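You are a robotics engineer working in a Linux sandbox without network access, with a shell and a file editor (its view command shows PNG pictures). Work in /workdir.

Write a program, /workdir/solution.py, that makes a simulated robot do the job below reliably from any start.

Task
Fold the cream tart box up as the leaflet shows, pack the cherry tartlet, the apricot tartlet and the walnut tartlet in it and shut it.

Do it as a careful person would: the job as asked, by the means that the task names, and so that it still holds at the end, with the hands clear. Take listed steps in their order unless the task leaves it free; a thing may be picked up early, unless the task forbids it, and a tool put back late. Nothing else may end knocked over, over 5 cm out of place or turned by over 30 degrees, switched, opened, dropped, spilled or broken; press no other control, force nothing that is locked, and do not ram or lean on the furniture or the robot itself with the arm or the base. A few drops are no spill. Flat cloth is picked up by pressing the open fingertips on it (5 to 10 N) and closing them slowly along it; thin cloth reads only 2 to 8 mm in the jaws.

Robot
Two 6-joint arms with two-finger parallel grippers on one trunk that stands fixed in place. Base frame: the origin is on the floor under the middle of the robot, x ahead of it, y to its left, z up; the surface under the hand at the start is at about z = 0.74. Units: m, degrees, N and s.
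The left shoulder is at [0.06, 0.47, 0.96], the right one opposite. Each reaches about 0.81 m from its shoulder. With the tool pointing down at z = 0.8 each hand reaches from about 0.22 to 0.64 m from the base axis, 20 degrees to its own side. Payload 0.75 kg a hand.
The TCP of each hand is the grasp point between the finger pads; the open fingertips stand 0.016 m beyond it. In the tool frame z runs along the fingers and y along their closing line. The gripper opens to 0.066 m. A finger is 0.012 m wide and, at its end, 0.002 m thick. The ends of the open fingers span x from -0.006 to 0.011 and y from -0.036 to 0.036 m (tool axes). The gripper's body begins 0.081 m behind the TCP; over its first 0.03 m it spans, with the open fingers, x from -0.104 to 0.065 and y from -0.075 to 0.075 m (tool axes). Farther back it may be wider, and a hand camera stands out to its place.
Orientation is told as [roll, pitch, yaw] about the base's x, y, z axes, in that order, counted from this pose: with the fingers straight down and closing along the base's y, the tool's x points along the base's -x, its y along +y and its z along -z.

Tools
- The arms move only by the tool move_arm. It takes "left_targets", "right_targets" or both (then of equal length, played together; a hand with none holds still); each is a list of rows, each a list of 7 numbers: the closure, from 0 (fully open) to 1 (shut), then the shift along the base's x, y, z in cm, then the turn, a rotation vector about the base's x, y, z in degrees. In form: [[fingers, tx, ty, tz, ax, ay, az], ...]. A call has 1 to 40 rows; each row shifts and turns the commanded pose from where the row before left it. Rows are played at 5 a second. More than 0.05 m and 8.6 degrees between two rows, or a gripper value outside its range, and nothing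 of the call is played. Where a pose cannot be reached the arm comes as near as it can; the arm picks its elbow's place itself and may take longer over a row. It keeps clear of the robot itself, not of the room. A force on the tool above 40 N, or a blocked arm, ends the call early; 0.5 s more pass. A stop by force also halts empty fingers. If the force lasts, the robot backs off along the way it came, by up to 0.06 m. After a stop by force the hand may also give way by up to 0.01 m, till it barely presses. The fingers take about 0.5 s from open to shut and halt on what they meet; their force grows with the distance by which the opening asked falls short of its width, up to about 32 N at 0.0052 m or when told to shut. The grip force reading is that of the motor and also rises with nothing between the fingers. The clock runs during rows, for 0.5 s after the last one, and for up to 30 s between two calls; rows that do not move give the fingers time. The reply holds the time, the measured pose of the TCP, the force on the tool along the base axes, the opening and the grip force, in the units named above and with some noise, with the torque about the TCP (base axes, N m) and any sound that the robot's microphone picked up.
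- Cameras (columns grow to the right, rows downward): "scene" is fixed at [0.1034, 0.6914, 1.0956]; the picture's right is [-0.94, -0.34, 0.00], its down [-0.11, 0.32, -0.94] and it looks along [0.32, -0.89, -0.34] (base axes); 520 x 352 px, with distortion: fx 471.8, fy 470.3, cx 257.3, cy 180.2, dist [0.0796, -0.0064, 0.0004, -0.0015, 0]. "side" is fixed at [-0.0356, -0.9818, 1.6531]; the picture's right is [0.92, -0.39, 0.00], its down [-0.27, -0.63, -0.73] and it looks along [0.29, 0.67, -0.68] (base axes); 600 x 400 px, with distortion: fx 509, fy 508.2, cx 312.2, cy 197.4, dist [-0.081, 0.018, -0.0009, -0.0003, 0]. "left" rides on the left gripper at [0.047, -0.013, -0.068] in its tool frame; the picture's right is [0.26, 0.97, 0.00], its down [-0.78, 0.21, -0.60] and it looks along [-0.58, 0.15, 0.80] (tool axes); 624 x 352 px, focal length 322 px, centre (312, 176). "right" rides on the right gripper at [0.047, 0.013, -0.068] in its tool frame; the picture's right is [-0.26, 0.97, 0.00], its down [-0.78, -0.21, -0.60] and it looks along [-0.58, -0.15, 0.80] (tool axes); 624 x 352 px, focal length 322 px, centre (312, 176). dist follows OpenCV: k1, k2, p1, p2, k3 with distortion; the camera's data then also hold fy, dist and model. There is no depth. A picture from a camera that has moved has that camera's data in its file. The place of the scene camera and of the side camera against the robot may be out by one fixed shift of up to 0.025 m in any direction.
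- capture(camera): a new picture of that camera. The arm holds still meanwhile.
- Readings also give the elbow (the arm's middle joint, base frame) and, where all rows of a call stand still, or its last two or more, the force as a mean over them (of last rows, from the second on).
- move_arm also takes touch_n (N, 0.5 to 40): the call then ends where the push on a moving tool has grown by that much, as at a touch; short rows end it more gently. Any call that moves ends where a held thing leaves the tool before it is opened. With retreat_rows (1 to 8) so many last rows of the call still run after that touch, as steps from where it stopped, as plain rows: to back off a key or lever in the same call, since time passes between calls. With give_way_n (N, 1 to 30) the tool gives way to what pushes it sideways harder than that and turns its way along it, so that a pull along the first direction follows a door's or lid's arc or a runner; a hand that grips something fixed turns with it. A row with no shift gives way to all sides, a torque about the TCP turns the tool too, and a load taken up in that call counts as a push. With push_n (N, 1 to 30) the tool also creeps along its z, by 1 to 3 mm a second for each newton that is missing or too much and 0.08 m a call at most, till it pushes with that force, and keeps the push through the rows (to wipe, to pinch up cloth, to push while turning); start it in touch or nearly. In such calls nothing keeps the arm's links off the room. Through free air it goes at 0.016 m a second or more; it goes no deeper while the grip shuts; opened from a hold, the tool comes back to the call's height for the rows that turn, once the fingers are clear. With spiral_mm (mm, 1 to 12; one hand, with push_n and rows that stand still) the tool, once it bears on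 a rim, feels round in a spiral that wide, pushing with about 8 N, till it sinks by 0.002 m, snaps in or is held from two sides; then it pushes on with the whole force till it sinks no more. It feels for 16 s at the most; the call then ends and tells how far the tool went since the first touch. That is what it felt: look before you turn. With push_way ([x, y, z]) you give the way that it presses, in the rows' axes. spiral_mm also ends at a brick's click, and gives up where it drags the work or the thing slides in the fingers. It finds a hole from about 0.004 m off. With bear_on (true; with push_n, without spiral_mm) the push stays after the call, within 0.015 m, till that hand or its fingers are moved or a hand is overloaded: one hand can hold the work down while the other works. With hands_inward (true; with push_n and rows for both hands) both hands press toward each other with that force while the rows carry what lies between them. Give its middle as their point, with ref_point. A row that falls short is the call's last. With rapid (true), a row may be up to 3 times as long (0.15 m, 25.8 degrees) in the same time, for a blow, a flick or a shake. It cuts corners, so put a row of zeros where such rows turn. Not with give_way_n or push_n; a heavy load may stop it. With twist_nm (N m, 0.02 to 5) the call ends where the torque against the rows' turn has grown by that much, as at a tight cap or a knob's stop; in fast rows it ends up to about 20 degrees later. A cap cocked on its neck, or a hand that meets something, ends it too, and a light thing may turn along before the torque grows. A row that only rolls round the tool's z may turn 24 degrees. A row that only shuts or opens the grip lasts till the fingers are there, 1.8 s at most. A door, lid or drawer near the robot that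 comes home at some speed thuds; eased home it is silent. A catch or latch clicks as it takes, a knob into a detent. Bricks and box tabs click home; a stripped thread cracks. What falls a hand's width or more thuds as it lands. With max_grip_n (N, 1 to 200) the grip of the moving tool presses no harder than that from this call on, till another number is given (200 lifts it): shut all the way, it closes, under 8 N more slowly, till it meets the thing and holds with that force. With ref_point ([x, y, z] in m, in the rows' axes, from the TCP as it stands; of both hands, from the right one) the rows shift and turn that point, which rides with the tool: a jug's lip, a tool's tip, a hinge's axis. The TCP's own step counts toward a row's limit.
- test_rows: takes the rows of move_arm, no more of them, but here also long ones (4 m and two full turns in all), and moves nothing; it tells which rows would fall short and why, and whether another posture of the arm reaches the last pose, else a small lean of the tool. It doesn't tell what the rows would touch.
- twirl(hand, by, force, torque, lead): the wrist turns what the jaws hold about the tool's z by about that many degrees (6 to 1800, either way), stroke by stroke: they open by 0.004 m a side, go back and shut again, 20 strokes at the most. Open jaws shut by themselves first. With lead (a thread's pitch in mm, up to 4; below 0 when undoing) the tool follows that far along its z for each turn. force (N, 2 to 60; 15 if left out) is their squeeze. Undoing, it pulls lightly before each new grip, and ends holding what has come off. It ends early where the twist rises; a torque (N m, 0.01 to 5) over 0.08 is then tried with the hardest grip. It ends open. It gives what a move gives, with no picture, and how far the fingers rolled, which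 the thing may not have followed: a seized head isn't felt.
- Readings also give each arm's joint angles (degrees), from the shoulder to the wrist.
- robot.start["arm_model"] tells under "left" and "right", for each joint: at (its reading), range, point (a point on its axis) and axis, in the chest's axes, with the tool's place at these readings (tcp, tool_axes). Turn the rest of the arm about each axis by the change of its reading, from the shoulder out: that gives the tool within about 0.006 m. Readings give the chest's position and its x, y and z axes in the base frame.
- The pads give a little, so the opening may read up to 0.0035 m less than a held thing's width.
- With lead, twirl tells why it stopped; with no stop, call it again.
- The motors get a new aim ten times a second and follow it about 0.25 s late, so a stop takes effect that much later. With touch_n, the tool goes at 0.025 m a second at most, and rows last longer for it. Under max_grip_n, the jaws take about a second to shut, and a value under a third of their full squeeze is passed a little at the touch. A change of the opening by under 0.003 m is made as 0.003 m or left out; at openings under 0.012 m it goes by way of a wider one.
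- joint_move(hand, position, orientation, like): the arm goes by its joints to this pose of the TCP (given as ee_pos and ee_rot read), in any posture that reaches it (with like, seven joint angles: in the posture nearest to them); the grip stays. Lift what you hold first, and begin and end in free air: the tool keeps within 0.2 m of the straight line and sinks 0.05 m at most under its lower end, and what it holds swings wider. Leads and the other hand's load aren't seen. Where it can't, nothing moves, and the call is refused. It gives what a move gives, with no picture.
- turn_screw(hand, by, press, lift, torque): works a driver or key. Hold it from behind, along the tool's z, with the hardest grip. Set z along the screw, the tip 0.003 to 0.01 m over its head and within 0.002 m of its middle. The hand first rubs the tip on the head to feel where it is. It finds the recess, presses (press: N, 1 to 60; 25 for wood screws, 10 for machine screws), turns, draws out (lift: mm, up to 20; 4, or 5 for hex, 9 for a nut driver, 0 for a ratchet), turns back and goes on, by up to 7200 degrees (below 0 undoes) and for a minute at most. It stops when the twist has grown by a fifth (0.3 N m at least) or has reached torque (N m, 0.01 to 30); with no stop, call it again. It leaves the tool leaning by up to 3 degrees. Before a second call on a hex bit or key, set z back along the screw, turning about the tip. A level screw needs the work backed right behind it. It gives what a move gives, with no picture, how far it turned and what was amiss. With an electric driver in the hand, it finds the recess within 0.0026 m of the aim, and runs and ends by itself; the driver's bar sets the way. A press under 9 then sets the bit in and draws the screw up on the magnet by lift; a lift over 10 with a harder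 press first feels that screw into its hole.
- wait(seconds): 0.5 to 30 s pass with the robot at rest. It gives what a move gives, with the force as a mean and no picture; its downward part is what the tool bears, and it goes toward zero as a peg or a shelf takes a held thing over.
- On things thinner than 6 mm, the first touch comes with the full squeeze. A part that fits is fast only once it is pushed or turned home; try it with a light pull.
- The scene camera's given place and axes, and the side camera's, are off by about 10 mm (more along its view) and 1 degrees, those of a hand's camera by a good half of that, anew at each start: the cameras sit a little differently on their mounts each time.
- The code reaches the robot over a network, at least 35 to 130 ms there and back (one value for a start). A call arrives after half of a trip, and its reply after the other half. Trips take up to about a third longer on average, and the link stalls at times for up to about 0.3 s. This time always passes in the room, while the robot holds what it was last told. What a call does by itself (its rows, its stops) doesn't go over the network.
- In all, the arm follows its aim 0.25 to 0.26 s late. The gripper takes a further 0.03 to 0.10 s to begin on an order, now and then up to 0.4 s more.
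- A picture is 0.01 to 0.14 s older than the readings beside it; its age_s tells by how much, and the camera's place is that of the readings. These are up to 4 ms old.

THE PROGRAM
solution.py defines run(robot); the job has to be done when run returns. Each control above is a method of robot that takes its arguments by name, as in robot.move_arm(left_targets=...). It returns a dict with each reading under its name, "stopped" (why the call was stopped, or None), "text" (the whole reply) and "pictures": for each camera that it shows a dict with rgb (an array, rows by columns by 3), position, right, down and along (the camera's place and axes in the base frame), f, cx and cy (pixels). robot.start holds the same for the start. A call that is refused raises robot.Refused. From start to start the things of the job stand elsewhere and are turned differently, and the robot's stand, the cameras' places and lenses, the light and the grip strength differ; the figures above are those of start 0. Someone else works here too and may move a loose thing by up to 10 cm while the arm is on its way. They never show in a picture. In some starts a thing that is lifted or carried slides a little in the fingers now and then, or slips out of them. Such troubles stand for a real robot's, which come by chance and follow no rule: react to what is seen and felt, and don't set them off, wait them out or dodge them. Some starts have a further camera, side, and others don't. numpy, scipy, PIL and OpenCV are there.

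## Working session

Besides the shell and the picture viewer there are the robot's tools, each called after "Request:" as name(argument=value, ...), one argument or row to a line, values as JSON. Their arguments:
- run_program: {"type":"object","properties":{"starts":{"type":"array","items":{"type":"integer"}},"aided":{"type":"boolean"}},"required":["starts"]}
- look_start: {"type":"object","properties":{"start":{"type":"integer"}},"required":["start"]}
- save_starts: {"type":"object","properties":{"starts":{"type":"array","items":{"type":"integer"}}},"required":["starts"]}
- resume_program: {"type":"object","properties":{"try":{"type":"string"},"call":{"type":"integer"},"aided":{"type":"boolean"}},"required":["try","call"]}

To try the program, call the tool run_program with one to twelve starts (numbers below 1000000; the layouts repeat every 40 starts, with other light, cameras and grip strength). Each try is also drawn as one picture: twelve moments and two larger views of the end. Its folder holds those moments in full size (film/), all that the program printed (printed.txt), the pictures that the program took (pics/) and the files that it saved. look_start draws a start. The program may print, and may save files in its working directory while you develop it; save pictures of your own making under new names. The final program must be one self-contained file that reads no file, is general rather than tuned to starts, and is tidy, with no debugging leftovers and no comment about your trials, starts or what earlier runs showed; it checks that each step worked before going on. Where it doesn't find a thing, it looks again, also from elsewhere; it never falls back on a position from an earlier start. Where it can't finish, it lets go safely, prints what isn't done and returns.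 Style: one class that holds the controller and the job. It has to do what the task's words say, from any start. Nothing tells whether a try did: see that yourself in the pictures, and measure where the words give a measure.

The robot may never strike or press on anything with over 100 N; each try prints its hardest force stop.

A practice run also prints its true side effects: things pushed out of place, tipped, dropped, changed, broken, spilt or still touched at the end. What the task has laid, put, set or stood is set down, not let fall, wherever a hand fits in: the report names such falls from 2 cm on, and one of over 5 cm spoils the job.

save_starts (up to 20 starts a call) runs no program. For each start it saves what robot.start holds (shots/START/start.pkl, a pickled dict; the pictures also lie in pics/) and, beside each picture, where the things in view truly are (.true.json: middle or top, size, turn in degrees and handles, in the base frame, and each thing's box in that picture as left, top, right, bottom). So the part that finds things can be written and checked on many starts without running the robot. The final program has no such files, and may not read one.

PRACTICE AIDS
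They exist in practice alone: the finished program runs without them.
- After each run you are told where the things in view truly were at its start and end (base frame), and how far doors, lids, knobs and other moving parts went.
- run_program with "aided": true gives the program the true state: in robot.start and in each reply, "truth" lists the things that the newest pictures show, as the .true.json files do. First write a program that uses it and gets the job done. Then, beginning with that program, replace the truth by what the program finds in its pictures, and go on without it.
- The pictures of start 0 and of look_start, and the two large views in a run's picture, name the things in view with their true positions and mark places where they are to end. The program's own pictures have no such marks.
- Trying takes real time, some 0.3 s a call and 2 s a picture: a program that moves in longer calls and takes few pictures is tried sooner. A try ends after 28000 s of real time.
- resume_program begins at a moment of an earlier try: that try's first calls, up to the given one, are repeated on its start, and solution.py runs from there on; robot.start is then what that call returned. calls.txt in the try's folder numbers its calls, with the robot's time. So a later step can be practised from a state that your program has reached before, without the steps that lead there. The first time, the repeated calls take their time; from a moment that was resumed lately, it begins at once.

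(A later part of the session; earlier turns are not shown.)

View /tmp/pm.png

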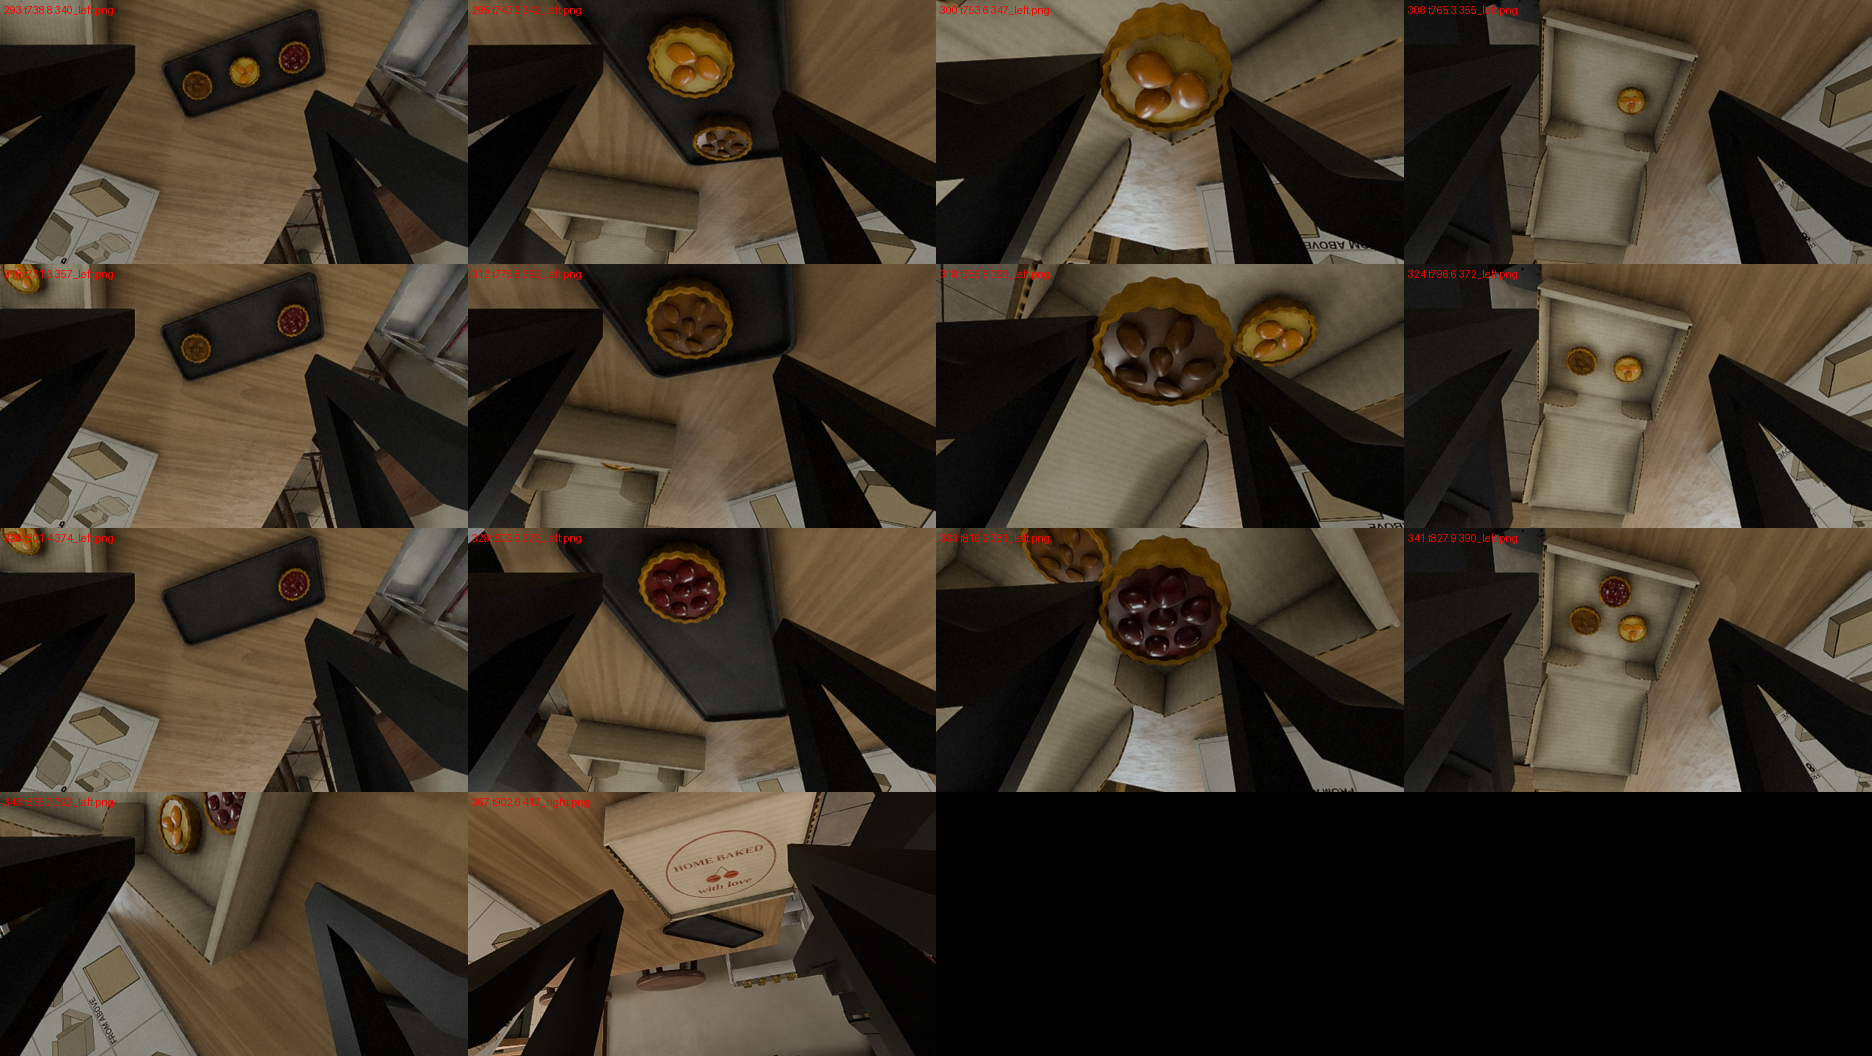

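View /tmp/ends.png

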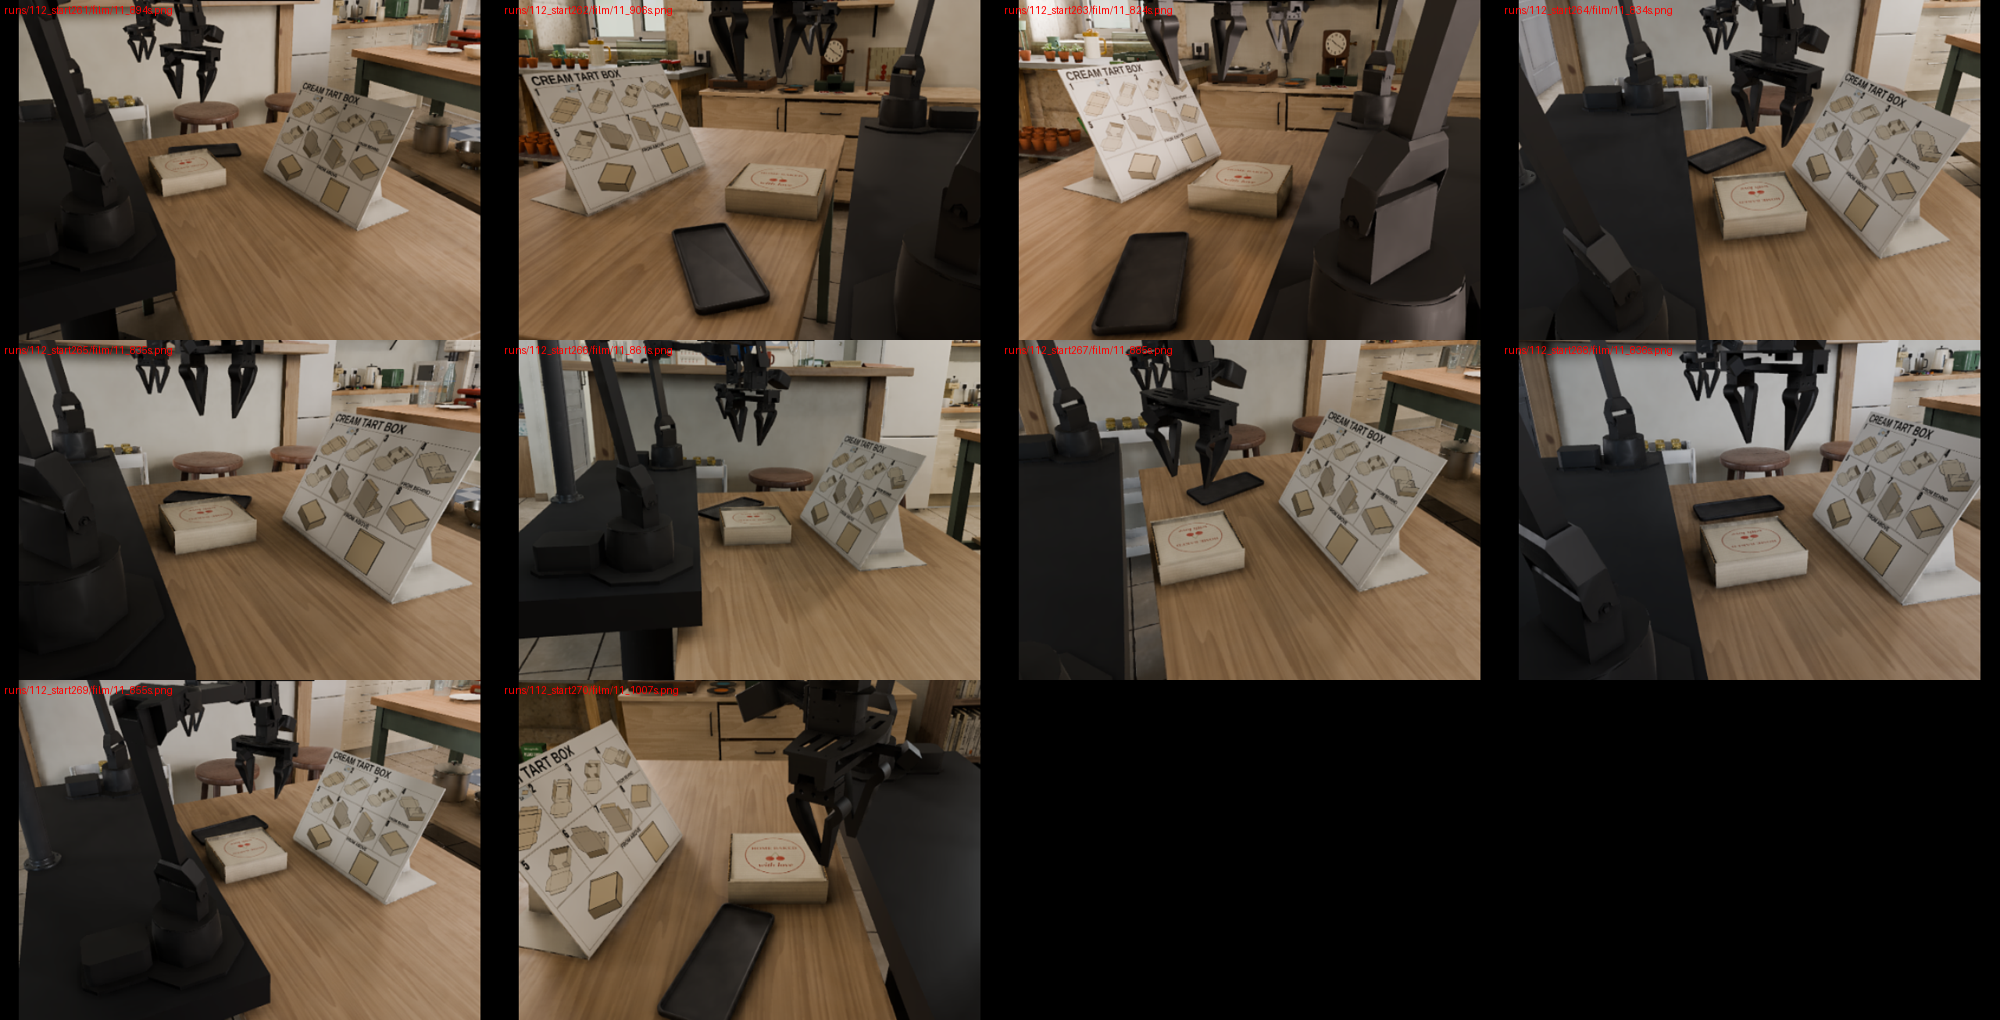

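Request:
run_program(
  starts=[271,272,273,274,275,276,277,278,279,280],
  aided=false,
)

```text
start 271: the program ran to its end; ended at 826 s after 335 calls; force stops 0; side effects: none; picture: runs/113_start271/film.png
truly, at the start (base frame, m): cream tart box middle [0.357, -0.037, 0.741], turned -164.0 degrees; cherry tartlet middle [0.27, 0.222, 0.754], turned -12.0 degrees; cream tart box inside top [0.358, -0.038, 0.743], turned -164.0 degrees; apricot tartlet middle [0.291, 0.302, 0.754], turned 28.0 degrees; walnut tartlet middle [0.312, 0.381, 0.754], turned 68.0 degrees; cream tart box front wall middle [0.324, 0.075, 0.741], turned to -0.0 degrees (shut 90.0, open 0.0); cream tart box right front ear middle [0.207, 0.042, 0.741], turned to -0.0 degrees (shut 90.0, open 0.0); cream tart box wall top middle [0.317, 0.103, 0.741], turned to -0.0 degrees (shut 90.0, open 0.0); cream tart box right side middle [0.24, -0.071, 0.741], turned to 0.0 degrees (shut 90.0, open 0.0); cream tart box inner wall middle [0.309, 0.129, 0.741], turned to 0.0 degrees (shut 90.0, open 0.0); cream tart box left front ear middle [0.442, 0.11, 0.741], turned to -0.0 degrees (shut 90.0, open 0.0); cream tart box left side middle [0.475, -0.002, 0.741], turned to 0.0 degrees (shut 90.0, open 0.0); cream tart box back wall middle [0.39, -0.149, 0.741], turned to -0.0 degrees (shut 90.0, open 0.0); cream tart box right back ear middle [0.272, -0.183, 0.741], turned to 0.0 degrees (shut 90.0, open 0.0); black baking tray middle [0.291, 0.302, 0.746], turned -12.0 degrees; cream tart box left back ear middle [0.508, -0.114, 0.741], turned to 0.0 degrees (shut 90.0, open 0.0)
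truly, at the end (base frame, m): cream tart box middle [0.342, -0.059, 0.741], turned -179.0 degrees; cherry tartlet middle [0.336, -0.02, 0.752], turned 49.0 degrees; cream tart box inside top [0.342, -0.061, 0.743], turned -179.0 degrees; apricot tartlet middle [0.376, -0.08, 0.752], turned 74.0 degrees; walnut tartlet middle [0.3, -0.081, 0.752], turned 93.0 degrees; black baking tray middle [0.291, 0.302, 0.746], turned -12.0 degrees; cream tart box back wall middle [0.343, -0.152, 0.767], turned to 87.6 degrees (shut 90.0, open 0.0); cream tart box right back ear middle [0.274, -0.148, 0.767], turned to 89.6 degrees (shut 90.0, open 0.0); cream tart box left back ear middle [0.413, -0.147, 0.767], turned to 89.6 degrees (shut 90.0, open 0.0); cream tart box lid middle [0.342, -0.066, 0.788], turned to 94.6 degrees (shut 90.0, open 0.0); cream tart box right lid wing middle [0.249, -0.065, 0.769], turned to 87.9 degrees (shut 90.0, open 0.0); cream tart box right side middle [0.245, -0.06, 0.767], turned to 89.6 degrees (shut 90.0, open 0.0); cream tart box wall top middle [0.341, 0.029, 0.792], turned to 82.9 degrees (shut 90.0, open 0.0); cream tart box left lid wing middle [0.436, -0.063, 0.769], turned to 87.9 degrees (shut 90.0, open 0.0); cream tart box front wall middle [0.341, 0.033, 0.767], turned to 89.5 degrees (shut 90.0, open 0.0); cream tart box right front ear middle [0.273, 0.028, 0.767], turned to 89.6 degrees (shut 90.0, open 0.0)
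truly, parts that move: cream tart box front wall turns from 90 (shut) to 0 (open) degrees: -0 at the start, -1.4 to 90.6 on the way, 89.5 at the end; cream tart box right front ear turns from 90 (shut) to 0 (open) degrees: -0 at the start, -2.9 to 146.7 on the way, 89.6 at the end; cream tart box wall top turns from 90 (shut) to 0 (open) degrees: -0 at the start, -0.2 to 102.6 on the way, 82.9 at the end; cream tart box right side turns from 90 (shut) to 0 (open) degrees: 0 at the start, 0 to 135.5 on the way, 89.6 at the end; cream tart box inner wall turns from 90 (shut) to 0 (open) degrees: 0 at the start, 0 to 108.9 on the way, 96.2 at the end; cream tart box left front ear turns from 90 (shut) to 0 (open) degrees: -0 at the start, -1.4 to 146.9 on the way, 89.6 at the end; cream tart box left side turns from 90 (shut) to 0 (open) degrees: 0 at the start, 0 to 135.3 on the way, 89.6 at the end; cream tart box back wall turns from 90 (shut) to 0 (open) degrees: -0 at the start, -0.4 to 90.5 on the way, 87.6 at the end
The box is folded, packed and shut.

start 272: the program ran to its end; ended at 823 s after 329 calls; force stops 0; side effects: none; picture: runs/113_start272/film.png
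truly, at the start (base frame, m): cream tart box middle [0.417, -0.155, 0.741], turned 169.0 degrees; cherry tartlet middle [0.543, 0.264, 0.754], turned 178.0 degrees; cream tart box inside top [0.416, -0.156, 0.743], turned 169.0 degrees; apricot tartlet middle [0.537, 0.182, 0.754], turned -142.0 degrees; walnut tartlet middle [0.53, 0.101, 0.754], turned -102.0 degrees; cream tart box right side middle [0.296, -0.131, 0.741], turned to 0.0 degrees (shut 90.0, open 0.0); cream tart box right front ear middle [0.319, -0.016, 0.741], turned to -0.0 degrees (shut 90.0, open 0.0); cream tart box right back ear middle [0.274, -0.245, 0.741], turned to 0.0 degrees (shut 90.0, open 0.0); cream tart box front wall middle [0.439, -0.04, 0.741], turned to -0.0 degrees (shut 90.0, open 0.0); cream tart box back wall middle [0.394, -0.269, 0.741], turned to -0.0 degrees (shut 90.0, open 0.0); cream tart box wall top middle [0.444, -0.012, 0.741], turned to -0.0 degrees (shut 90.0, open 0.0); cream tart box inner wall middle [0.45, 0.015, 0.741], turned to 0.0 degrees (shut 90.0, open 0.0); cream tart box left side middle [0.537, -0.178, 0.741], turned to 0.0 degrees (shut 90.0, open 0.0); black baking tray middle [0.537, 0.182, 0.746], turned 178.0 degrees; cream tart box right lid wing middle [0.262, -0.36, 0.741], turned to 0.0 degrees (shut 90.0, open 0.0); cream tart box left front ear middle [0.559, -0.063, 0.741], turned to -0.0 degrees (shut 90.0, open 0.0)
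truly, at the end (base frame, m): cream tart box middle [0.338, -0.062, 0.741], turned -179.0 degrees; cherry tartlet middle [0.333, -0.024, 0.752], turned 139.0 degrees; cream tart box inside top [0.338, -0.064, 0.743], turned -179.0 degrees; apricot tartlet middle [0.296, -0.081, 0.752], turned -176.0 degrees; walnut tartlet middle [0.375, -0.075, 0.752], turned -123.0 degrees; cream tart box back wall middle [0.339, -0.154, 0.767], turned to 88.2 degrees (shut 90.0, open 0.0); cream tart box right back ear middle [0.269, -0.151, 0.767], turned to 90.4 degrees (shut 90.0, open 0.0); cream tart box left back ear middle [0.408, -0.149, 0.767], turned to 90.4 degrees (shut 90.0, open 0.0); cream tart box lid middle [0.338, -0.069, 0.788], turned to 94.0 degrees (shut 90.0, open 0.0); cream tart box right lid wing middle [0.244, -0.067, 0.769], turned to 87.9 degrees (shut 90.0, open 0.0); cream tart box right side middle [0.24, -0.063, 0.767], turned to 89.6 degrees (shut 90.0, open 0.0); cream tart box wall top middle [0.337, 0.027, 0.792], turned to 85.1 degrees (shut 90.0, open 0.0); cream tart box left lid wing middle [0.432, -0.065, 0.769], turned to 87.9 degrees (shut 90.0, open 0.0); cream tart box front wall middle [0.337, 0.03, 0.767], turned to 89.4 degrees (shut 90.0, open 0.0); cream tart box right front ear middle [0.269, 0.026, 0.767], turned to 89.6 degrees (shut 90.0, open 0.0); cream tart box left side middle [0.436, -0.061, 0.767], turned to 89.6 degrees (shut 90.0, open 0.0)
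truly, parts that move: cream tart box right side turns from 90 (shut) to 0 (open) degrees: 0 at the start, 0 to 135.3 on the way, 89.6 at the end; cream tart box right front ear turns from 90 (shut) to 0 (open) degrees: -0 at the start, -2.8 to 146.6 on the way, 89.6 at the end; cream tart box right back ear turns from 90 (shut) to 0 (open) degrees: 0 at the start, -1.4 to 146.6 on the way, 90.4 at the end; cream tart box front wall turns from 90 (shut) to 0 (open) degrees: -0 at the start, -1.1 to 90.5 on the way, 89.4 at the end; cream tart box back wall turns from 90 (shut) to 0 (open) degrees: -0 at the start, -1.3 to 90.5 on the way, 88.2 at the end; cream tart box wall top turns from 90 (shut) to 0 (open) degrees: -0 at the start, -0.1 to 100.5 on the way, 85.1 at the end; cream tart box inner wall turns from 90 (shut) to 0 (open) degrees: 0 at the start, 0 to 109.1 on the way, 94 at the end; cream tart box left side turns from 90 (shut) to 0 (open) degrees: 0 at the start, 0 to 135.7 on the way, 89.6 at the end
The box is folded, packed and shut.

start 273: the program ran to its end; ended at 840 s after 344 calls; force stops 0; side effects: none; picture: runs/113_start273/film.png
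truly, at the start (base frame, m): cream tart box middle [0.332, -0.11, 0.741], turned -169.0 degrees; cherry tartlet middle [0.449, 0.132, 0.754], turned 57.0 degrees; cream tart box inside top [0.332, -0.111, 0.743], turned -169.0 degrees; apricot tartlet middle [0.382, 0.179, 0.754], turned 97.0 degrees; walnut tartlet middle [0.315, 0.227, 0.754], turned 137.0 degrees; black baking tray middle [0.382, 0.179, 0.746], turned 57.0 degrees; cream tart box front wall middle [0.31, 0.005, 0.741], turned to -0.0 degrees (shut 90.0, open 0.0); cream tart box inner wall middle [0.3, 0.06, 0.741], turned to 0.0 degrees (shut 90.0, open 0.0); cream tart box wall top middle [0.305, 0.033, 0.741], turned to -0.0 degrees (shut 90.0, open 0.0); cream tart box left side middle [0.452, -0.087, 0.741], turned to 0.0 degrees (shut 90.0, open 0.0); cream tart box left front ear middle [0.43, 0.028, 0.741], turned to -0.0 degrees (shut 90.0, open 0.0); cream tart box right side middle [0.211, -0.133, 0.741], turned to 0.0 degrees (shut 90.0, open 0.0); cream tart box right front ear middle [0.19, -0.017, 0.741], turned to -0.0 degrees (shut 90.0, open 0.0); cream tart box back wall middle [0.353, -0.224, 0.741], turned to -0.0 degrees (shut 90.0, open 0.0); cream tart box left back ear middle [0.474, -0.201, 0.741], turned to 0.0 degrees (shut 90.0, open 0.0); tart box leaflet middle [0.648, -0.091, 0.873], turned -94.0 degrees
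truly, at the end (base frame, m): cream tart box middle [0.34, -0.062, 0.741], turned -180.0 degrees; cherry tartlet middle [0.332, -0.021, 0.752], turned 38.0 degrees; cream tart box inside top [0.34, -0.064, 0.743], turned -180.0 degrees; apricot tartlet middle [0.296, -0.081, 0.752], turned 122.0 degrees; walnut tartlet middle [0.373, -0.078, 0.752], turned 169.0 degrees; cream tart box back wall middle [0.34, -0.154, 0.767], turned to 88.8 degrees (shut 90.0, open 0.0); cream tart box right back ear middle [0.27, -0.15, 0.767], turned to 91.3 degrees (shut 90.0, open 0.0); black baking tray middle [0.382, 0.179, 0.746], turned 57.0 degrees; cream tart box left back ear middle [0.41, -0.15, 0.767], turned to 91.3 degrees (shut 90.0, open 0.0); cream tart box lid middle [0.34, -0.068, 0.788], turned to 93.3 degrees (shut 90.0, open 0.0); cream tart box right lid wing middle [0.246, -0.066, 0.769], turned to 87.9 degrees (shut 90.0, open 0.0); cream tart box right side middle [0.242, -0.063, 0.767], turned to 89.6 degrees (shut 90.0, open 0.0); cream tart box wall top middle [0.339, 0.026, 0.792], turned to 84.1 degrees (shut 90.0, open 0.0); cream tart box left lid wing middle [0.434, -0.065, 0.769], turned to 87.9 degrees (shut 90.0, open 0.0); cream tart box front wall middle [0.339, 0.03, 0.767], turned to 89.5 degrees (shut 90.0, open 0.0); cream tart box right front ear middle [0.271, 0.026, 0.767], turned to 89.6 degrees (shut 90.0, open 0.0)
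truly, parts that move: cream tart box front wall turns from 90 (shut) to 0 (open) degrees: -0 at the start, -2.6 to 90.2 on the way, 89.5 at the end; cream tart box inner wall turns from 90 (shut) to 0 (open) degrees: 0 at the start, 0 to 109 on the way, 95 at the end; cream tart box wall top turns from 90 (shut) to 0 (open) degrees: -0 at the start, -0.1 to 103.4 on the way, 84.1 at the end; cream tart box left side turns from 90 (shut) to 0 (open) degrees: 0 at the start, -0.1 to 135.4 on the way, 89.6 at the end; cream tart box left front ear turns from 90 (shut) to 0 (open) degrees: -0 at the start, -1.4 to 146.4 on the way, 89.6 at the end; cream tart box right side turns from 90 (shut) to 0 (open) degrees: 0 at the start, 0 to 135.3 on the way, 89.6 at the end; cream tart box right front ear turns from 90 (shut) to 0 (open) degrees: -0 at the start, -1.3 to 146.8 on the way, 89.6 at the end; cream tart box back wall turns from 90 (shut) to 0 (open) degrees: -0 at the start, -1.8 to 90.5 on the way, 88.8 at the end
The box is folded, packed and shut.

start 274: the program ran to its end; ended at 830 s after 336 calls; force stops 0; side effects: none; picture: runs/113_start274/film.png
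truly, at the start (base frame, m): cream tart box middle [0.293, -0.166, 0.741], turned 179.0 degrees; cherry tartlet middle [0.439, 0.243, 0.754], turned 132.0 degrees; cream tart box inside top [0.293, -0.168, 0.743], turned 179.0 degrees; apricot tartlet middle [0.375, 0.192, 0.754], turned 172.0 degrees; walnut tartlet middle [0.31, 0.141, 0.754], turned -148.0 degrees; cream tart box left side middle [0.416, -0.169, 0.741], turned to 0.0 degrees (shut 90.0, open 0.0); cream tart box front wall middle [0.296, -0.049, 0.741], turned to -0.0 degrees (shut 90.0, open 0.0); cream tart box wall top middle [0.296, -0.021, 0.741], turned to -0.0 degrees (shut 90.0, open 0.0); cream tart box left front ear middle [0.418, -0.051, 0.741], turned to -0.0 degrees (shut 90.0, open 0.0); black baking tray middle [0.375, 0.192, 0.746], turned 132.0 degrees; cream tart box back wall middle [0.291, -0.283, 0.741], turned to -0.0 degrees (shut 90.0, open 0.0); cream tart box inner wall middle [0.297, 0.007, 0.741], turned to 0.0 degrees (shut 90.0, open 0.0); cream tart box right side middle [0.171, -0.164, 0.741], turned to 0.0 degrees (shut 90.0, open 0.0); cream tart box left back ear middle [0.413, -0.285, 0.741], turned to 0.0 degrees (shut 90.0, open 0.0); cream tart box right front ear middle [0.173, -0.046, 0.741], turned to -0.0 degrees (shut 90.0, open 0.0); cream tart box right back ear middle [0.169, -0.28, 0.741], turned to 0.0 degrees (shut 90.0, open 0.0)
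truly, at the end (base frame, m): cream tart box middle [0.343, -0.064, 0.741], turned -178.0 degrees; cherry tartlet middle [0.338, -0.027, 0.752], turned 160.0 degrees; cream tart box inside top [0.343, -0.065, 0.743], turned -178.0 degrees; apricot tartlet middle [0.301, -0.085, 0.752], turned -165.0 degrees; walnut tartlet middle [0.378, -0.074, 0.752], turned -115.0 degrees; cream tart box right back ear middle [0.277, -0.155, 0.767], turned to 89.6 degrees (shut 90.0, open 0.0); cream tart box back wall middle [0.346, -0.156, 0.767], turned to 87.6 degrees (shut 90.0, open 0.0); black baking tray middle [0.375, 0.192, 0.746], turned 132.0 degrees; cream tart box left back ear middle [0.416, -0.149, 0.767], turned to 89.6 degrees (shut 90.0, open 0.0); cream tart box lid middle [0.343, -0.071, 0.788], turned to 94.6 degrees (shut 90.0, open 0.0); cream tart box right lid wing middle [0.249, -0.072, 0.769], turned to 87.9 degrees (shut 90.0, open 0.0); cream tart box right side middle [0.245, -0.067, 0.767], turned to 89.6 degrees (shut 90.0, open 0.0); cream tart box wall top middle [0.339, 0.025, 0.792], turned to 84.5 degrees (shut 90.0, open 0.0); cream tart box left lid wing middle [0.437, -0.064, 0.769], turned to 87.9 degrees (shut 90.0, open 0.0); cream tart box front wall middle [0.339, 0.028, 0.767], turned to 89.4 degrees (shut 90.0, open 0.0); cream tart box left side middle [0.44, -0.06, 0.767], turned to 89.6 degrees (shut 90.0, open 0.0)
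truly, parts that move: cream tart box left side turns from 90 (shut) to 0 (open) degrees: 0 at the start, 0 to 135.9 on the way, 89.6 at the end; cream tart box front wall turns from 90 (shut) to 0 (open) degrees: -0 at the start, -0.4 to 90.5 on the way, 89.4 at the end; cream tart box wall top turns from 90 (shut) to 0 (open) degrees: -0 at the start, -0.2 to 100.8 on the way, 84.5 at the end; cream tart box left front ear turns from 90 (shut) to 0 (open) degrees: -0 at the start, -2 to 146.7 on the way, 89.6 at the end; cream tart box back wall turns from 90 (shut) to 0 (open) degrees: -0 at the start, -1.8 to 90.5 on the way, 87.6 at the end; cream tart box inner wall turns from 90 (shut) to 0 (open) degrees: 0 at the start, 0 to 108.9 on the way, 94.6 at the end; cream tart box right side turns from 90 (shut) to 0 (open) degrees: 0 at the start, 0 to 135.1 on the way, 89.6 at the end; cream tart box left back ear turns from 90 (shut) to 0 (open) degrees: 0 at the start, -2.1 to 147.4 on the way, 89.6 at the end
The box is folded, packed and shut.

start 275: the program ran to its end; ended at 870 s after 356 calls; force stops 0; side effects: none; picture: runs/113_start275/film.png
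truly, at the start (base frame, m): cream tart box middle [0.395, -0.072, 0.741], turned -170.0 degrees; cherry tartlet middle [0.499, 0.35, 0.754], turned 172.0 degrees; cream tart box inside top [0.395, -0.073, 0.743], turned -170.0 degrees; apricot tartlet middle [0.484, 0.27, 0.754], turned -148.0 degrees; walnut tartlet middle [0.468, 0.189, 0.754], turned -108.0 degrees; black baking tray middle [0.484, 0.27, 0.746], turned 172.0 degrees; cream tart box right front ear middle [0.254, 0.023, 0.741], turned to -0.0 degrees (shut 90.0, open 0.0); cream tart box right side middle [0.274, -0.093, 0.741], turned to 0.0 degrees (shut 90.0, open 0.0); cream tart box inner wall middle [0.365, 0.099, 0.741], turned to 0.0 degrees (shut 90.0, open 0.0); cream tart box front wall middle [0.375, 0.043, 0.741], turned to -0.0 degrees (shut 90.0, open 0.0); cream tart box wall top middle [0.37, 0.071, 0.741], turned to -0.0 degrees (shut 90.0, open 0.0); cream tart box left front ear middle [0.496, 0.065, 0.741], turned to -0.0 degrees (shut 90.0, open 0.0); cream tart box right back ear middle [0.295, -0.207, 0.741], turned to 0.0 degrees (shut 90.0, open 0.0); cream tart box back wall middle [0.415, -0.187, 0.741], turned to -0.0 degrees (shut 90.0, open 0.0); cream tart box left side middle [0.516, -0.05, 0.741], turned to 0.0 degrees (shut 90.0, open 0.0); cream tart box left back ear middle [0.536, -0.165, 0.741], turned to 0.0 degrees (shut 90.0, open 0.0)
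truly, at the end (base frame, m): cream tart box middle [0.343, -0.061, 0.741], turned -178.0 degrees; cherry tartlet middle [0.339, -0.024, 0.752], turned -159.0 degrees; cream tart box inside top [0.343, -0.063, 0.743], turned -178.0 degrees; apricot tartlet middle [0.299, -0.081, 0.752], turned -123.0 degrees; walnut tartlet middle [0.376, -0.072, 0.752], turned -133.0 degrees; cream tart box right back ear middle [0.277, -0.152, 0.767], turned to 91.4 degrees (shut 90.0, open 0.0); cream tart box back wall middle [0.347, -0.153, 0.767], turned to 88.9 degrees (shut 90.0, open 0.0); cream tart box left back ear middle [0.416, -0.146, 0.767], turned to 91.4 degrees (shut 90.0, open 0.0); cream tart box lid middle [0.343, -0.067, 0.788], turned to 93.2 degrees (shut 90.0, open 0.0); black baking tray middle [0.484, 0.27, 0.746], turned 172.0 degrees; cream tart box right lid wing middle [0.249, -0.069, 0.769], turned to 87.9 degrees (shut 90.0, open 0.0); cream tart box right side middle [0.245, -0.065, 0.767], turned to 89.6 degrees (shut 90.0, open 0.0); cream tart box wall top middle [0.339, 0.027, 0.792], turned to 83.8 degrees (shut 90.0, open 0.0); cream tart box left lid wing middle [0.436, -0.061, 0.769], turned to 87.9 degrees (shut 90.0, open 0.0); cream tart box front wall middle [0.339, 0.03, 0.767], turned to 89.5 degrees (shut 90.0, open 0.0); cream tart box left side middle [0.44, -0.057, 0.767], turned to 89.6 degrees (shut 90.0, open 0.0)
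truly, parts that move: cream tart box right front ear turns from 90 (shut) to 0 (open) degrees: -0 at the start, -1.3 to 146.2 on the way, 89.6 at the end; cream tart box right side turns from 90 (shut) to 0 (open) degrees: 0 at the start, 0 to 135.2 on the way, 89.6 at the end; cream tart box inner wall turns from 90 (shut) to 0 (open) degrees: 0 at the start, 0 to 107.8 on the way, 95.3 at the end; cream tart box front wall turns from 90 (shut) to 0 (open) degrees: -0 at the start, -1.8 to 91 on the way, 89.5 at the end; cream tart box wall top turns from 90 (shut) to 0 (open) degrees: -0 at the start, -0.1 to 101 on the way, 83.8 at the end; cream tart box left front ear turns from 90 (shut) to 0 (open) degrees: -0 at the start, -1.7 to 145.3 on the way, 89.6 at the end; cream tart box right back ear turns from 90 (shut) to 0 (open) degrees: 0 at the start, -1.3 to 146.5 on the way, 91.4 at the end; cream tart box back wall turns from 90 (shut) to 0 (open) degrees: -0 at the start, -1.3 to 90.5 on the way, 88.9 at the end
While trying to roll the inner wall over: the box is not as it was.
The box is folded, packed and shut.

start 276: the program ran to its end; ended at 930 s after 363 calls; force stops 0; side effects: none; picture: runs/113_start276/film.png
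truly, at the start (base frame, m): cream tart box middle [0.399, -0.137, 0.741], turned 170.0 degrees; cherry tartlet middle [0.532, 0.149, 0.754], turned 61.0 degrees; cream tart box inside top [0.399, -0.138, 0.743], turned 170.0 degrees; apricot tartlet middle [0.462, 0.192, 0.754], turned 101.0 degrees; walnut tartlet middle [0.392, 0.235, 0.754], turned 141.0 degrees; black baking tray middle [0.462, 0.192, 0.746], turned 61.0 degrees; cream tart box right side middle [0.279, -0.116, 0.741], turned to 0.0 degrees (shut 90.0, open 0.0); cream tart box right front ear middle [0.299, 0.0, 0.741], turned to -0.0 degrees (shut 90.0, open 0.0); cream tart box front wall middle [0.42, -0.022, 0.741], turned to -0.0 degrees (shut 90.0, open 0.0); cream tart box right back ear middle [0.259, -0.23, 0.741], turned to 0.0 degrees (shut 90.0, open 0.0); cream tart box wall top middle [0.425, 0.006, 0.741], turned to -0.0 degrees (shut 90.0, open 0.0); cream tart box inner wall middle [0.429, 0.034, 0.741], turned to 0.0 degrees (shut 90.0, open 0.0); cream tart box back wall middle [0.379, -0.252, 0.741], turned to -0.0 degrees (shut 90.0, open 0.0); cream tart box left side middle [0.52, -0.158, 0.741], turned to 0.0 degrees (shut 90.0, open 0.0); cream tart box left front ear middle [0.54, -0.042, 0.741], turned to -0.0 degrees (shut 90.0, open 0.0); cream tart box right lid wing middle [0.249, -0.345, 0.741], turned to 0.0 degrees (shut 90.0, open 0.0)
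truly, at the end (base frame, m): cream tart box middle [0.342, -0.06, 0.741], turned -178.0 degrees; cherry tartlet middle [0.334, -0.02, 0.752], turned 34.0 degrees; cream tart box inside top [0.342, -0.062, 0.743], turned -178.0 degrees; apricot tartlet middle [0.3, -0.082, 0.752], turned 73.0 degrees; walnut tartlet middle [0.378, -0.074, 0.752], turned 173.0 degrees; cream tart box right back ear middle [0.276, -0.15, 0.767], turned to 91.6 degrees (shut 90.0, open 0.0); cream tart box back wall middle [0.345, -0.152, 0.767], turned to 89.1 degrees (shut 90.0, open 0.0); cream tart box left back ear middle [0.415, -0.145, 0.767], turned to 91.6 degrees (shut 90.0, open 0.0); cream tart box lid middle [0.342, -0.066, 0.788], turned to 93.1 degrees (shut 90.0, open 0.0); black baking tray middle [0.462, 0.192, 0.746], turned 61.0 degrees; cream tart box right lid wing middle [0.248, -0.067, 0.769], turned to 87.9 degrees (shut 90.0, open 0.0); cream tart box right side middle [0.244, -0.064, 0.767], turned to 89.6 degrees (shut 90.0, open 0.0); cream tart box wall top middle [0.338, 0.028, 0.792], turned to 83.9 degrees (shut 90.0, open 0.0); cream tart box front wall middle [0.338, 0.032, 0.767], turned to 89.5 degrees (shut 90.0, open 0.0); cream tart box left lid wing middle [0.435, -0.06, 0.769], turned to 87.9 degrees (shut 90.0, open 0.0); cream tart box inner wall middle [0.338, 0.025, 0.768], turned to 95.3 degrees (shut 90.0, open 0.0)
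truly, parts that move: cream tart box right side turns from 90 (shut) to 0 (open) degrees: 0 at the start, 0 to 135 on the way, 89.6 at the end; cream tart box right front ear turns from 90 (shut) to 0 (open) degrees: -0 at the start, -1 to 146.6 on the way, 89.6 at the end; cream tart box front wall turns from 90 (shut) to 0 (open) degrees: -0 at the start, -2.4 to 90.5 on the way, 89.5 at the end; cream tart box right back ear turns from 90 (shut) to 0 (open) degrees: 0 at the start, -1 to 147.2 on the way, 91.6 at the end; cream tart box wall top turns from 90 (shut) to 0 (open) degrees: -0 at the start, -0.1 to 96.2 on the way, 83.9 at the end; cream tart box inner wall turns from 90 (shut) to 0 (open) degrees: 0 at the start, 0 to 107.4 on the way, 95.3 at the end; cream tart box back wall turns from 90 (shut) to 0 (open) degrees: -0 at the start, -2.1 to 90.5 on the way, 89.1 at the end; cream tart box left side turns from 90 (shut) to 0 (open) degrees: 0 at the start, 0 to 135.7 on the way, 89.6 at the end
The box is folded, packed and shut.

start 277: the program ran to its end; ended at 870 s after 380 calls; force stops 0; side effects: none; picture: runs/113_start277/film.png
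truly, at the start (base frame, m): cream tart box middle [0.344, -0.172, 0.741], turned 171.0 degrees; cherry tartlet middle [0.382, 0.297, 0.754], turned -177.0 degrees; cream tart box inside top [0.343, -0.174, 0.743], turned 171.0 degrees; apricot tartlet middle [0.382, 0.215, 0.754], turned -137.0 degrees; walnut tartlet middle [0.382, 0.133, 0.754], turned -97.0 degrees; black baking tray middle [0.382, 0.215, 0.746], turned -177.0 degrees; cream tart box inner wall middle [0.372, -0.001, 0.741], turned to 0.0 degrees (shut 90.0, open 0.0); cream tart box front wall middle [0.363, -0.057, 0.741], turned to -0.0 degrees (shut 90.0, open 0.0); cream tart box wall top middle [0.367, -0.029, 0.741], turned to -0.0 degrees (shut 90.0, open 0.0); cream tart box right front ear middle [0.242, -0.036, 0.741], turned to -0.0 degrees (shut 90.0, open 0.0); cream tart box right side middle [0.223, -0.152, 0.741], turned to 0.0 degrees (shut 90.0, open 0.0); cream tart box left front ear middle [0.484, -0.076, 0.741], turned to -0.0 degrees (shut 90.0, open 0.0); cream tart box left side middle [0.465, -0.192, 0.741], turned to 0.0 degrees (shut 90.0, open 0.0); cream tart box back wall middle [0.324, -0.287, 0.741], turned to -0.0 degrees (shut 90.0, open 0.0); cream tart box right back ear middle [0.204, -0.267, 0.741], turned to 0.0 degrees (shut 90.0, open 0.0); cream tart box left back ear middle [0.445, -0.307, 0.741], turned to 0.0 degrees (shut 90.0, open 0.0)
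truly, at the end (base frame, m): cream tart box middle [0.346, -0.062, 0.741], turned -179.0 degrees; cherry tartlet middle [0.343, -0.025, 0.752], turned -148.0 degrees; cream tart box inside top [0.346, -0.064, 0.743], turned -179.0 degrees; apricot tartlet middle [0.304, -0.084, 0.752], turned -114.0 degrees; walnut tartlet middle [0.382, -0.074, 0.752], turned -67.0 degrees; cream tart box back wall middle [0.348, -0.155, 0.767], turned to 87.8 degrees (shut 90.0, open 0.0); black baking tray middle [0.382, 0.215, 0.746], turned -177.0 degrees; cream tart box left back ear middle [0.417, -0.149, 0.767], turned to 90.0 degrees (shut 90.0, open 0.0); cream tart box lid middle [0.346, -0.069, 0.788], turned to 94.3 degrees (shut 90.0, open 0.0); cream tart box right lid wing middle [0.252, -0.069, 0.769], turned to 87.9 degrees (shut 90.0, open 0.0); cream tart box right side middle [0.248, -0.064, 0.767], turned to 89.6 degrees (shut 90.0, open 0.0); cream tart box wall top middle [0.344, 0.026, 0.792], turned to 84.3 degrees (shut 90.0, open 0.0); cream tart box left lid wing middle [0.44, -0.065, 0.769], turned to 87.9 degrees (shut 90.0, open 0.0); cream tart box front wall middle [0.344, 0.029, 0.767], turned to 89.5 degrees (shut 90.0, open 0.0); cream tart box right front ear middle [0.276, 0.025, 0.767], turned to 89.6 degrees (shut 90.0, open 0.0); cream tart box left side middle [0.444, -0.06, 0.767], turned to 89.6 degrees (shut 90.0, open 0.0)
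truly, parts that move: cream tart box inner wall turns from 90 (shut) to 0 (open) degrees: 0 at the start, 0 to 109.1 on the way, 94.9 at the end; cream tart box front wall turns from 90 (shut) to 0 (open) degrees: -0 at the start, -1.6 to 90.5 on the way, 89.5 at the end; cream tart box wall top turns from 90 (shut) to 0 (open) degrees: -0 at the start, -0.1 to 100.5 on the way, 84.3 at the end; cream tart box right front ear turns from 90 (shut) to 0 (open) degrees: -0 at the start, -1.8 to 146.7 on the way, 89.6 at the end; cream tart box right side turns from 90 (shut) to 0 (open) degrees: 0 at the start, 0 to 135.7 on the way, 89.6 at the end; cream tart box left front ear turns from 90 (shut) to 0 (open) degrees: -0 at the start, -1.9 to 146 on the way, 89.6 at the end; cream tart box left side turns from 90 (shut) to 0 (open) degrees: 0 at the start, 0 to 135.8 on the way, 89.6 at the end; cream tart box back wall turns from 90 (shut) to 0 (open) degrees: -0 at the start, -1.4 to 90.5 on the way, 87.8 at the end
The box is folded, packed and shut.

start 278: the program ran to its end; ended at 828 s after 334 calls; force stops 0; side effects: none; picture: runs/113_start278/film.png
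truly, at the start (base frame, m): cream tart box middle [0.34, -0.15, 0.741], turned 175.0 degrees; cherry tartlet middle [0.229, 0.16, 0.754], turned -83.0 degrees; cream tart box inside top [0.34, -0.152, 0.743], turned 175.0 degrees; apricot tartlet middle [0.31, 0.166, 0.754], turned -43.0 degrees; walnut tartlet middle [0.392, 0.173, 0.754], turned -3.0 degrees; black baking tray middle [0.31, 0.166, 0.746], turned -83.0 degrees; cream tart box inner wall middle [0.354, 0.022, 0.741], turned to 0.0 degrees (shut 90.0, open 0.0); cream tart box wall top middle [0.352, -0.006, 0.741], turned to -0.0 degrees (shut 90.0, open 0.0); cream tart box front wall middle [0.349, -0.034, 0.741], turned to -0.0 degrees (shut 90.0, open 0.0); cream tart box right side middle [0.218, -0.14, 0.741], turned to 0.0 degrees (shut 90.0, open 0.0); cream tart box back wall middle [0.33, -0.267, 0.741], turned to -0.0 degrees (shut 90.0, open 0.0); cream tart box left side middle [0.462, -0.16, 0.741], turned to 0.0 degrees (shut 90.0, open 0.0); cream tart box right front ear middle [0.227, -0.023, 0.741], turned to -0.0 degrees (shut 90.0, open 0.0); cream tart box left front ear middle [0.472, -0.043, 0.741], turned to -0.0 degrees (shut 90.0, open 0.0); cream tart box right back ear middle [0.208, -0.256, 0.741], turned to 0.0 degrees (shut 90.0, open 0.0); cream tart box left back ear middle [0.453, -0.276, 0.741], turned to 0.0 degrees (shut 90.0, open 0.0)
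truly, at the end (base frame, m): cream tart box middle [0.341, -0.063, 0.741], turned -180.0 degrees; cherry tartlet middle [0.336, -0.026, 0.752], turned 10.0 degrees; cream tart box inside top [0.341, -0.065, 0.743], turned -180.0 degrees; apricot tartlet middle [0.376, -0.075, 0.752], turned -12.0 degrees; walnut tartlet middle [0.301, -0.084, 0.752], turned 21.0 degrees; cream tart box back wall middle [0.342, -0.156, 0.767], turned to 88.2 degrees (shut 90.0, open 0.0); black baking tray middle [0.31, 0.166, 0.746], turned -83.0 degrees; cream tart box left back ear middle [0.411, -0.151, 0.767], turned to 90.4 degrees (shut 90.0, open 0.0); cream tart box lid middle [0.341, -0.07, 0.788], turned to 94.0 degrees (shut 90.0, open 0.0); cream tart box right lid wing middle [0.247, -0.068, 0.769], turned to 87.9 degrees (shut 90.0, open 0.0); cream tart box wall top middle [0.341, 0.025, 0.792], turned to 83.9 degrees (shut 90.0, open 0.0); cream tart box right side middle [0.243, -0.064, 0.767], turned to 89.6 degrees (shut 90.0, open 0.0); cream tart box front wall middle [0.341, 0.028, 0.767], turned to 89.5 degrees (shut 90.0, open 0.0); cream tart box right front ear middle [0.272, 0.025, 0.767], turned to 89.6 degrees (shut 90.0, open 0.0); cream tart box left lid wing middle [0.435, -0.067, 0.769], turned to 87.9 degrees (shut 90.0, open 0.0); cream tart box inner wall middle [0.341, 0.021, 0.768], turned to 95.2 degrees (shut 90.0, open 0.0)
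truly, parts that move: cream tart box inner wall turns from 90 (shut) to 0 (open) degrees: 0 at the start, 0 to 109.5 on the way, 95.2 at the end; cream tart box wall top turns from 90 (shut) to 0 (open) degrees: -0 at the start, -0.2 to 97.3 on the way, 83.9 at the end; cream tart box front wall turns from 90 (shut) to 0 (open) degrees: -0 at the start, -1.8 to 90.5 on the way, 89.5 at the end; cream tart box right side turns from 90 (shut) to 0 (open) degrees: 0 at the start, 0 to 136.1 on the way, 89.6 at the end; cream tart box back wall turns from 90 (shut) to 0 (open) degrees: -0 at the start, -1.7 to 90.5 on the way, 88.2 at the end; cream tart box left side turns from 90 (shut) to 0 (open) degrees: 0 at the start, 0 to 135.9 on the way, 89.6 at the end; cream tart box right front ear turns from 90 (shut) to 0 (open) degrees: -0 at the start, -2.3 to 145.9 on the way, 89.6 at the end; cream tart box left front ear turns from 90 (shut) to 0 (open) degrees: -0 at the start, -2.1 to 144.8 on the way, 89.6 at the end
The box is folded, packed and shut.

start 279: the program ran to its end; ended at 847 s after 332 calls; force stops 0; side effects: none; picture: runs/113_start279/film.png
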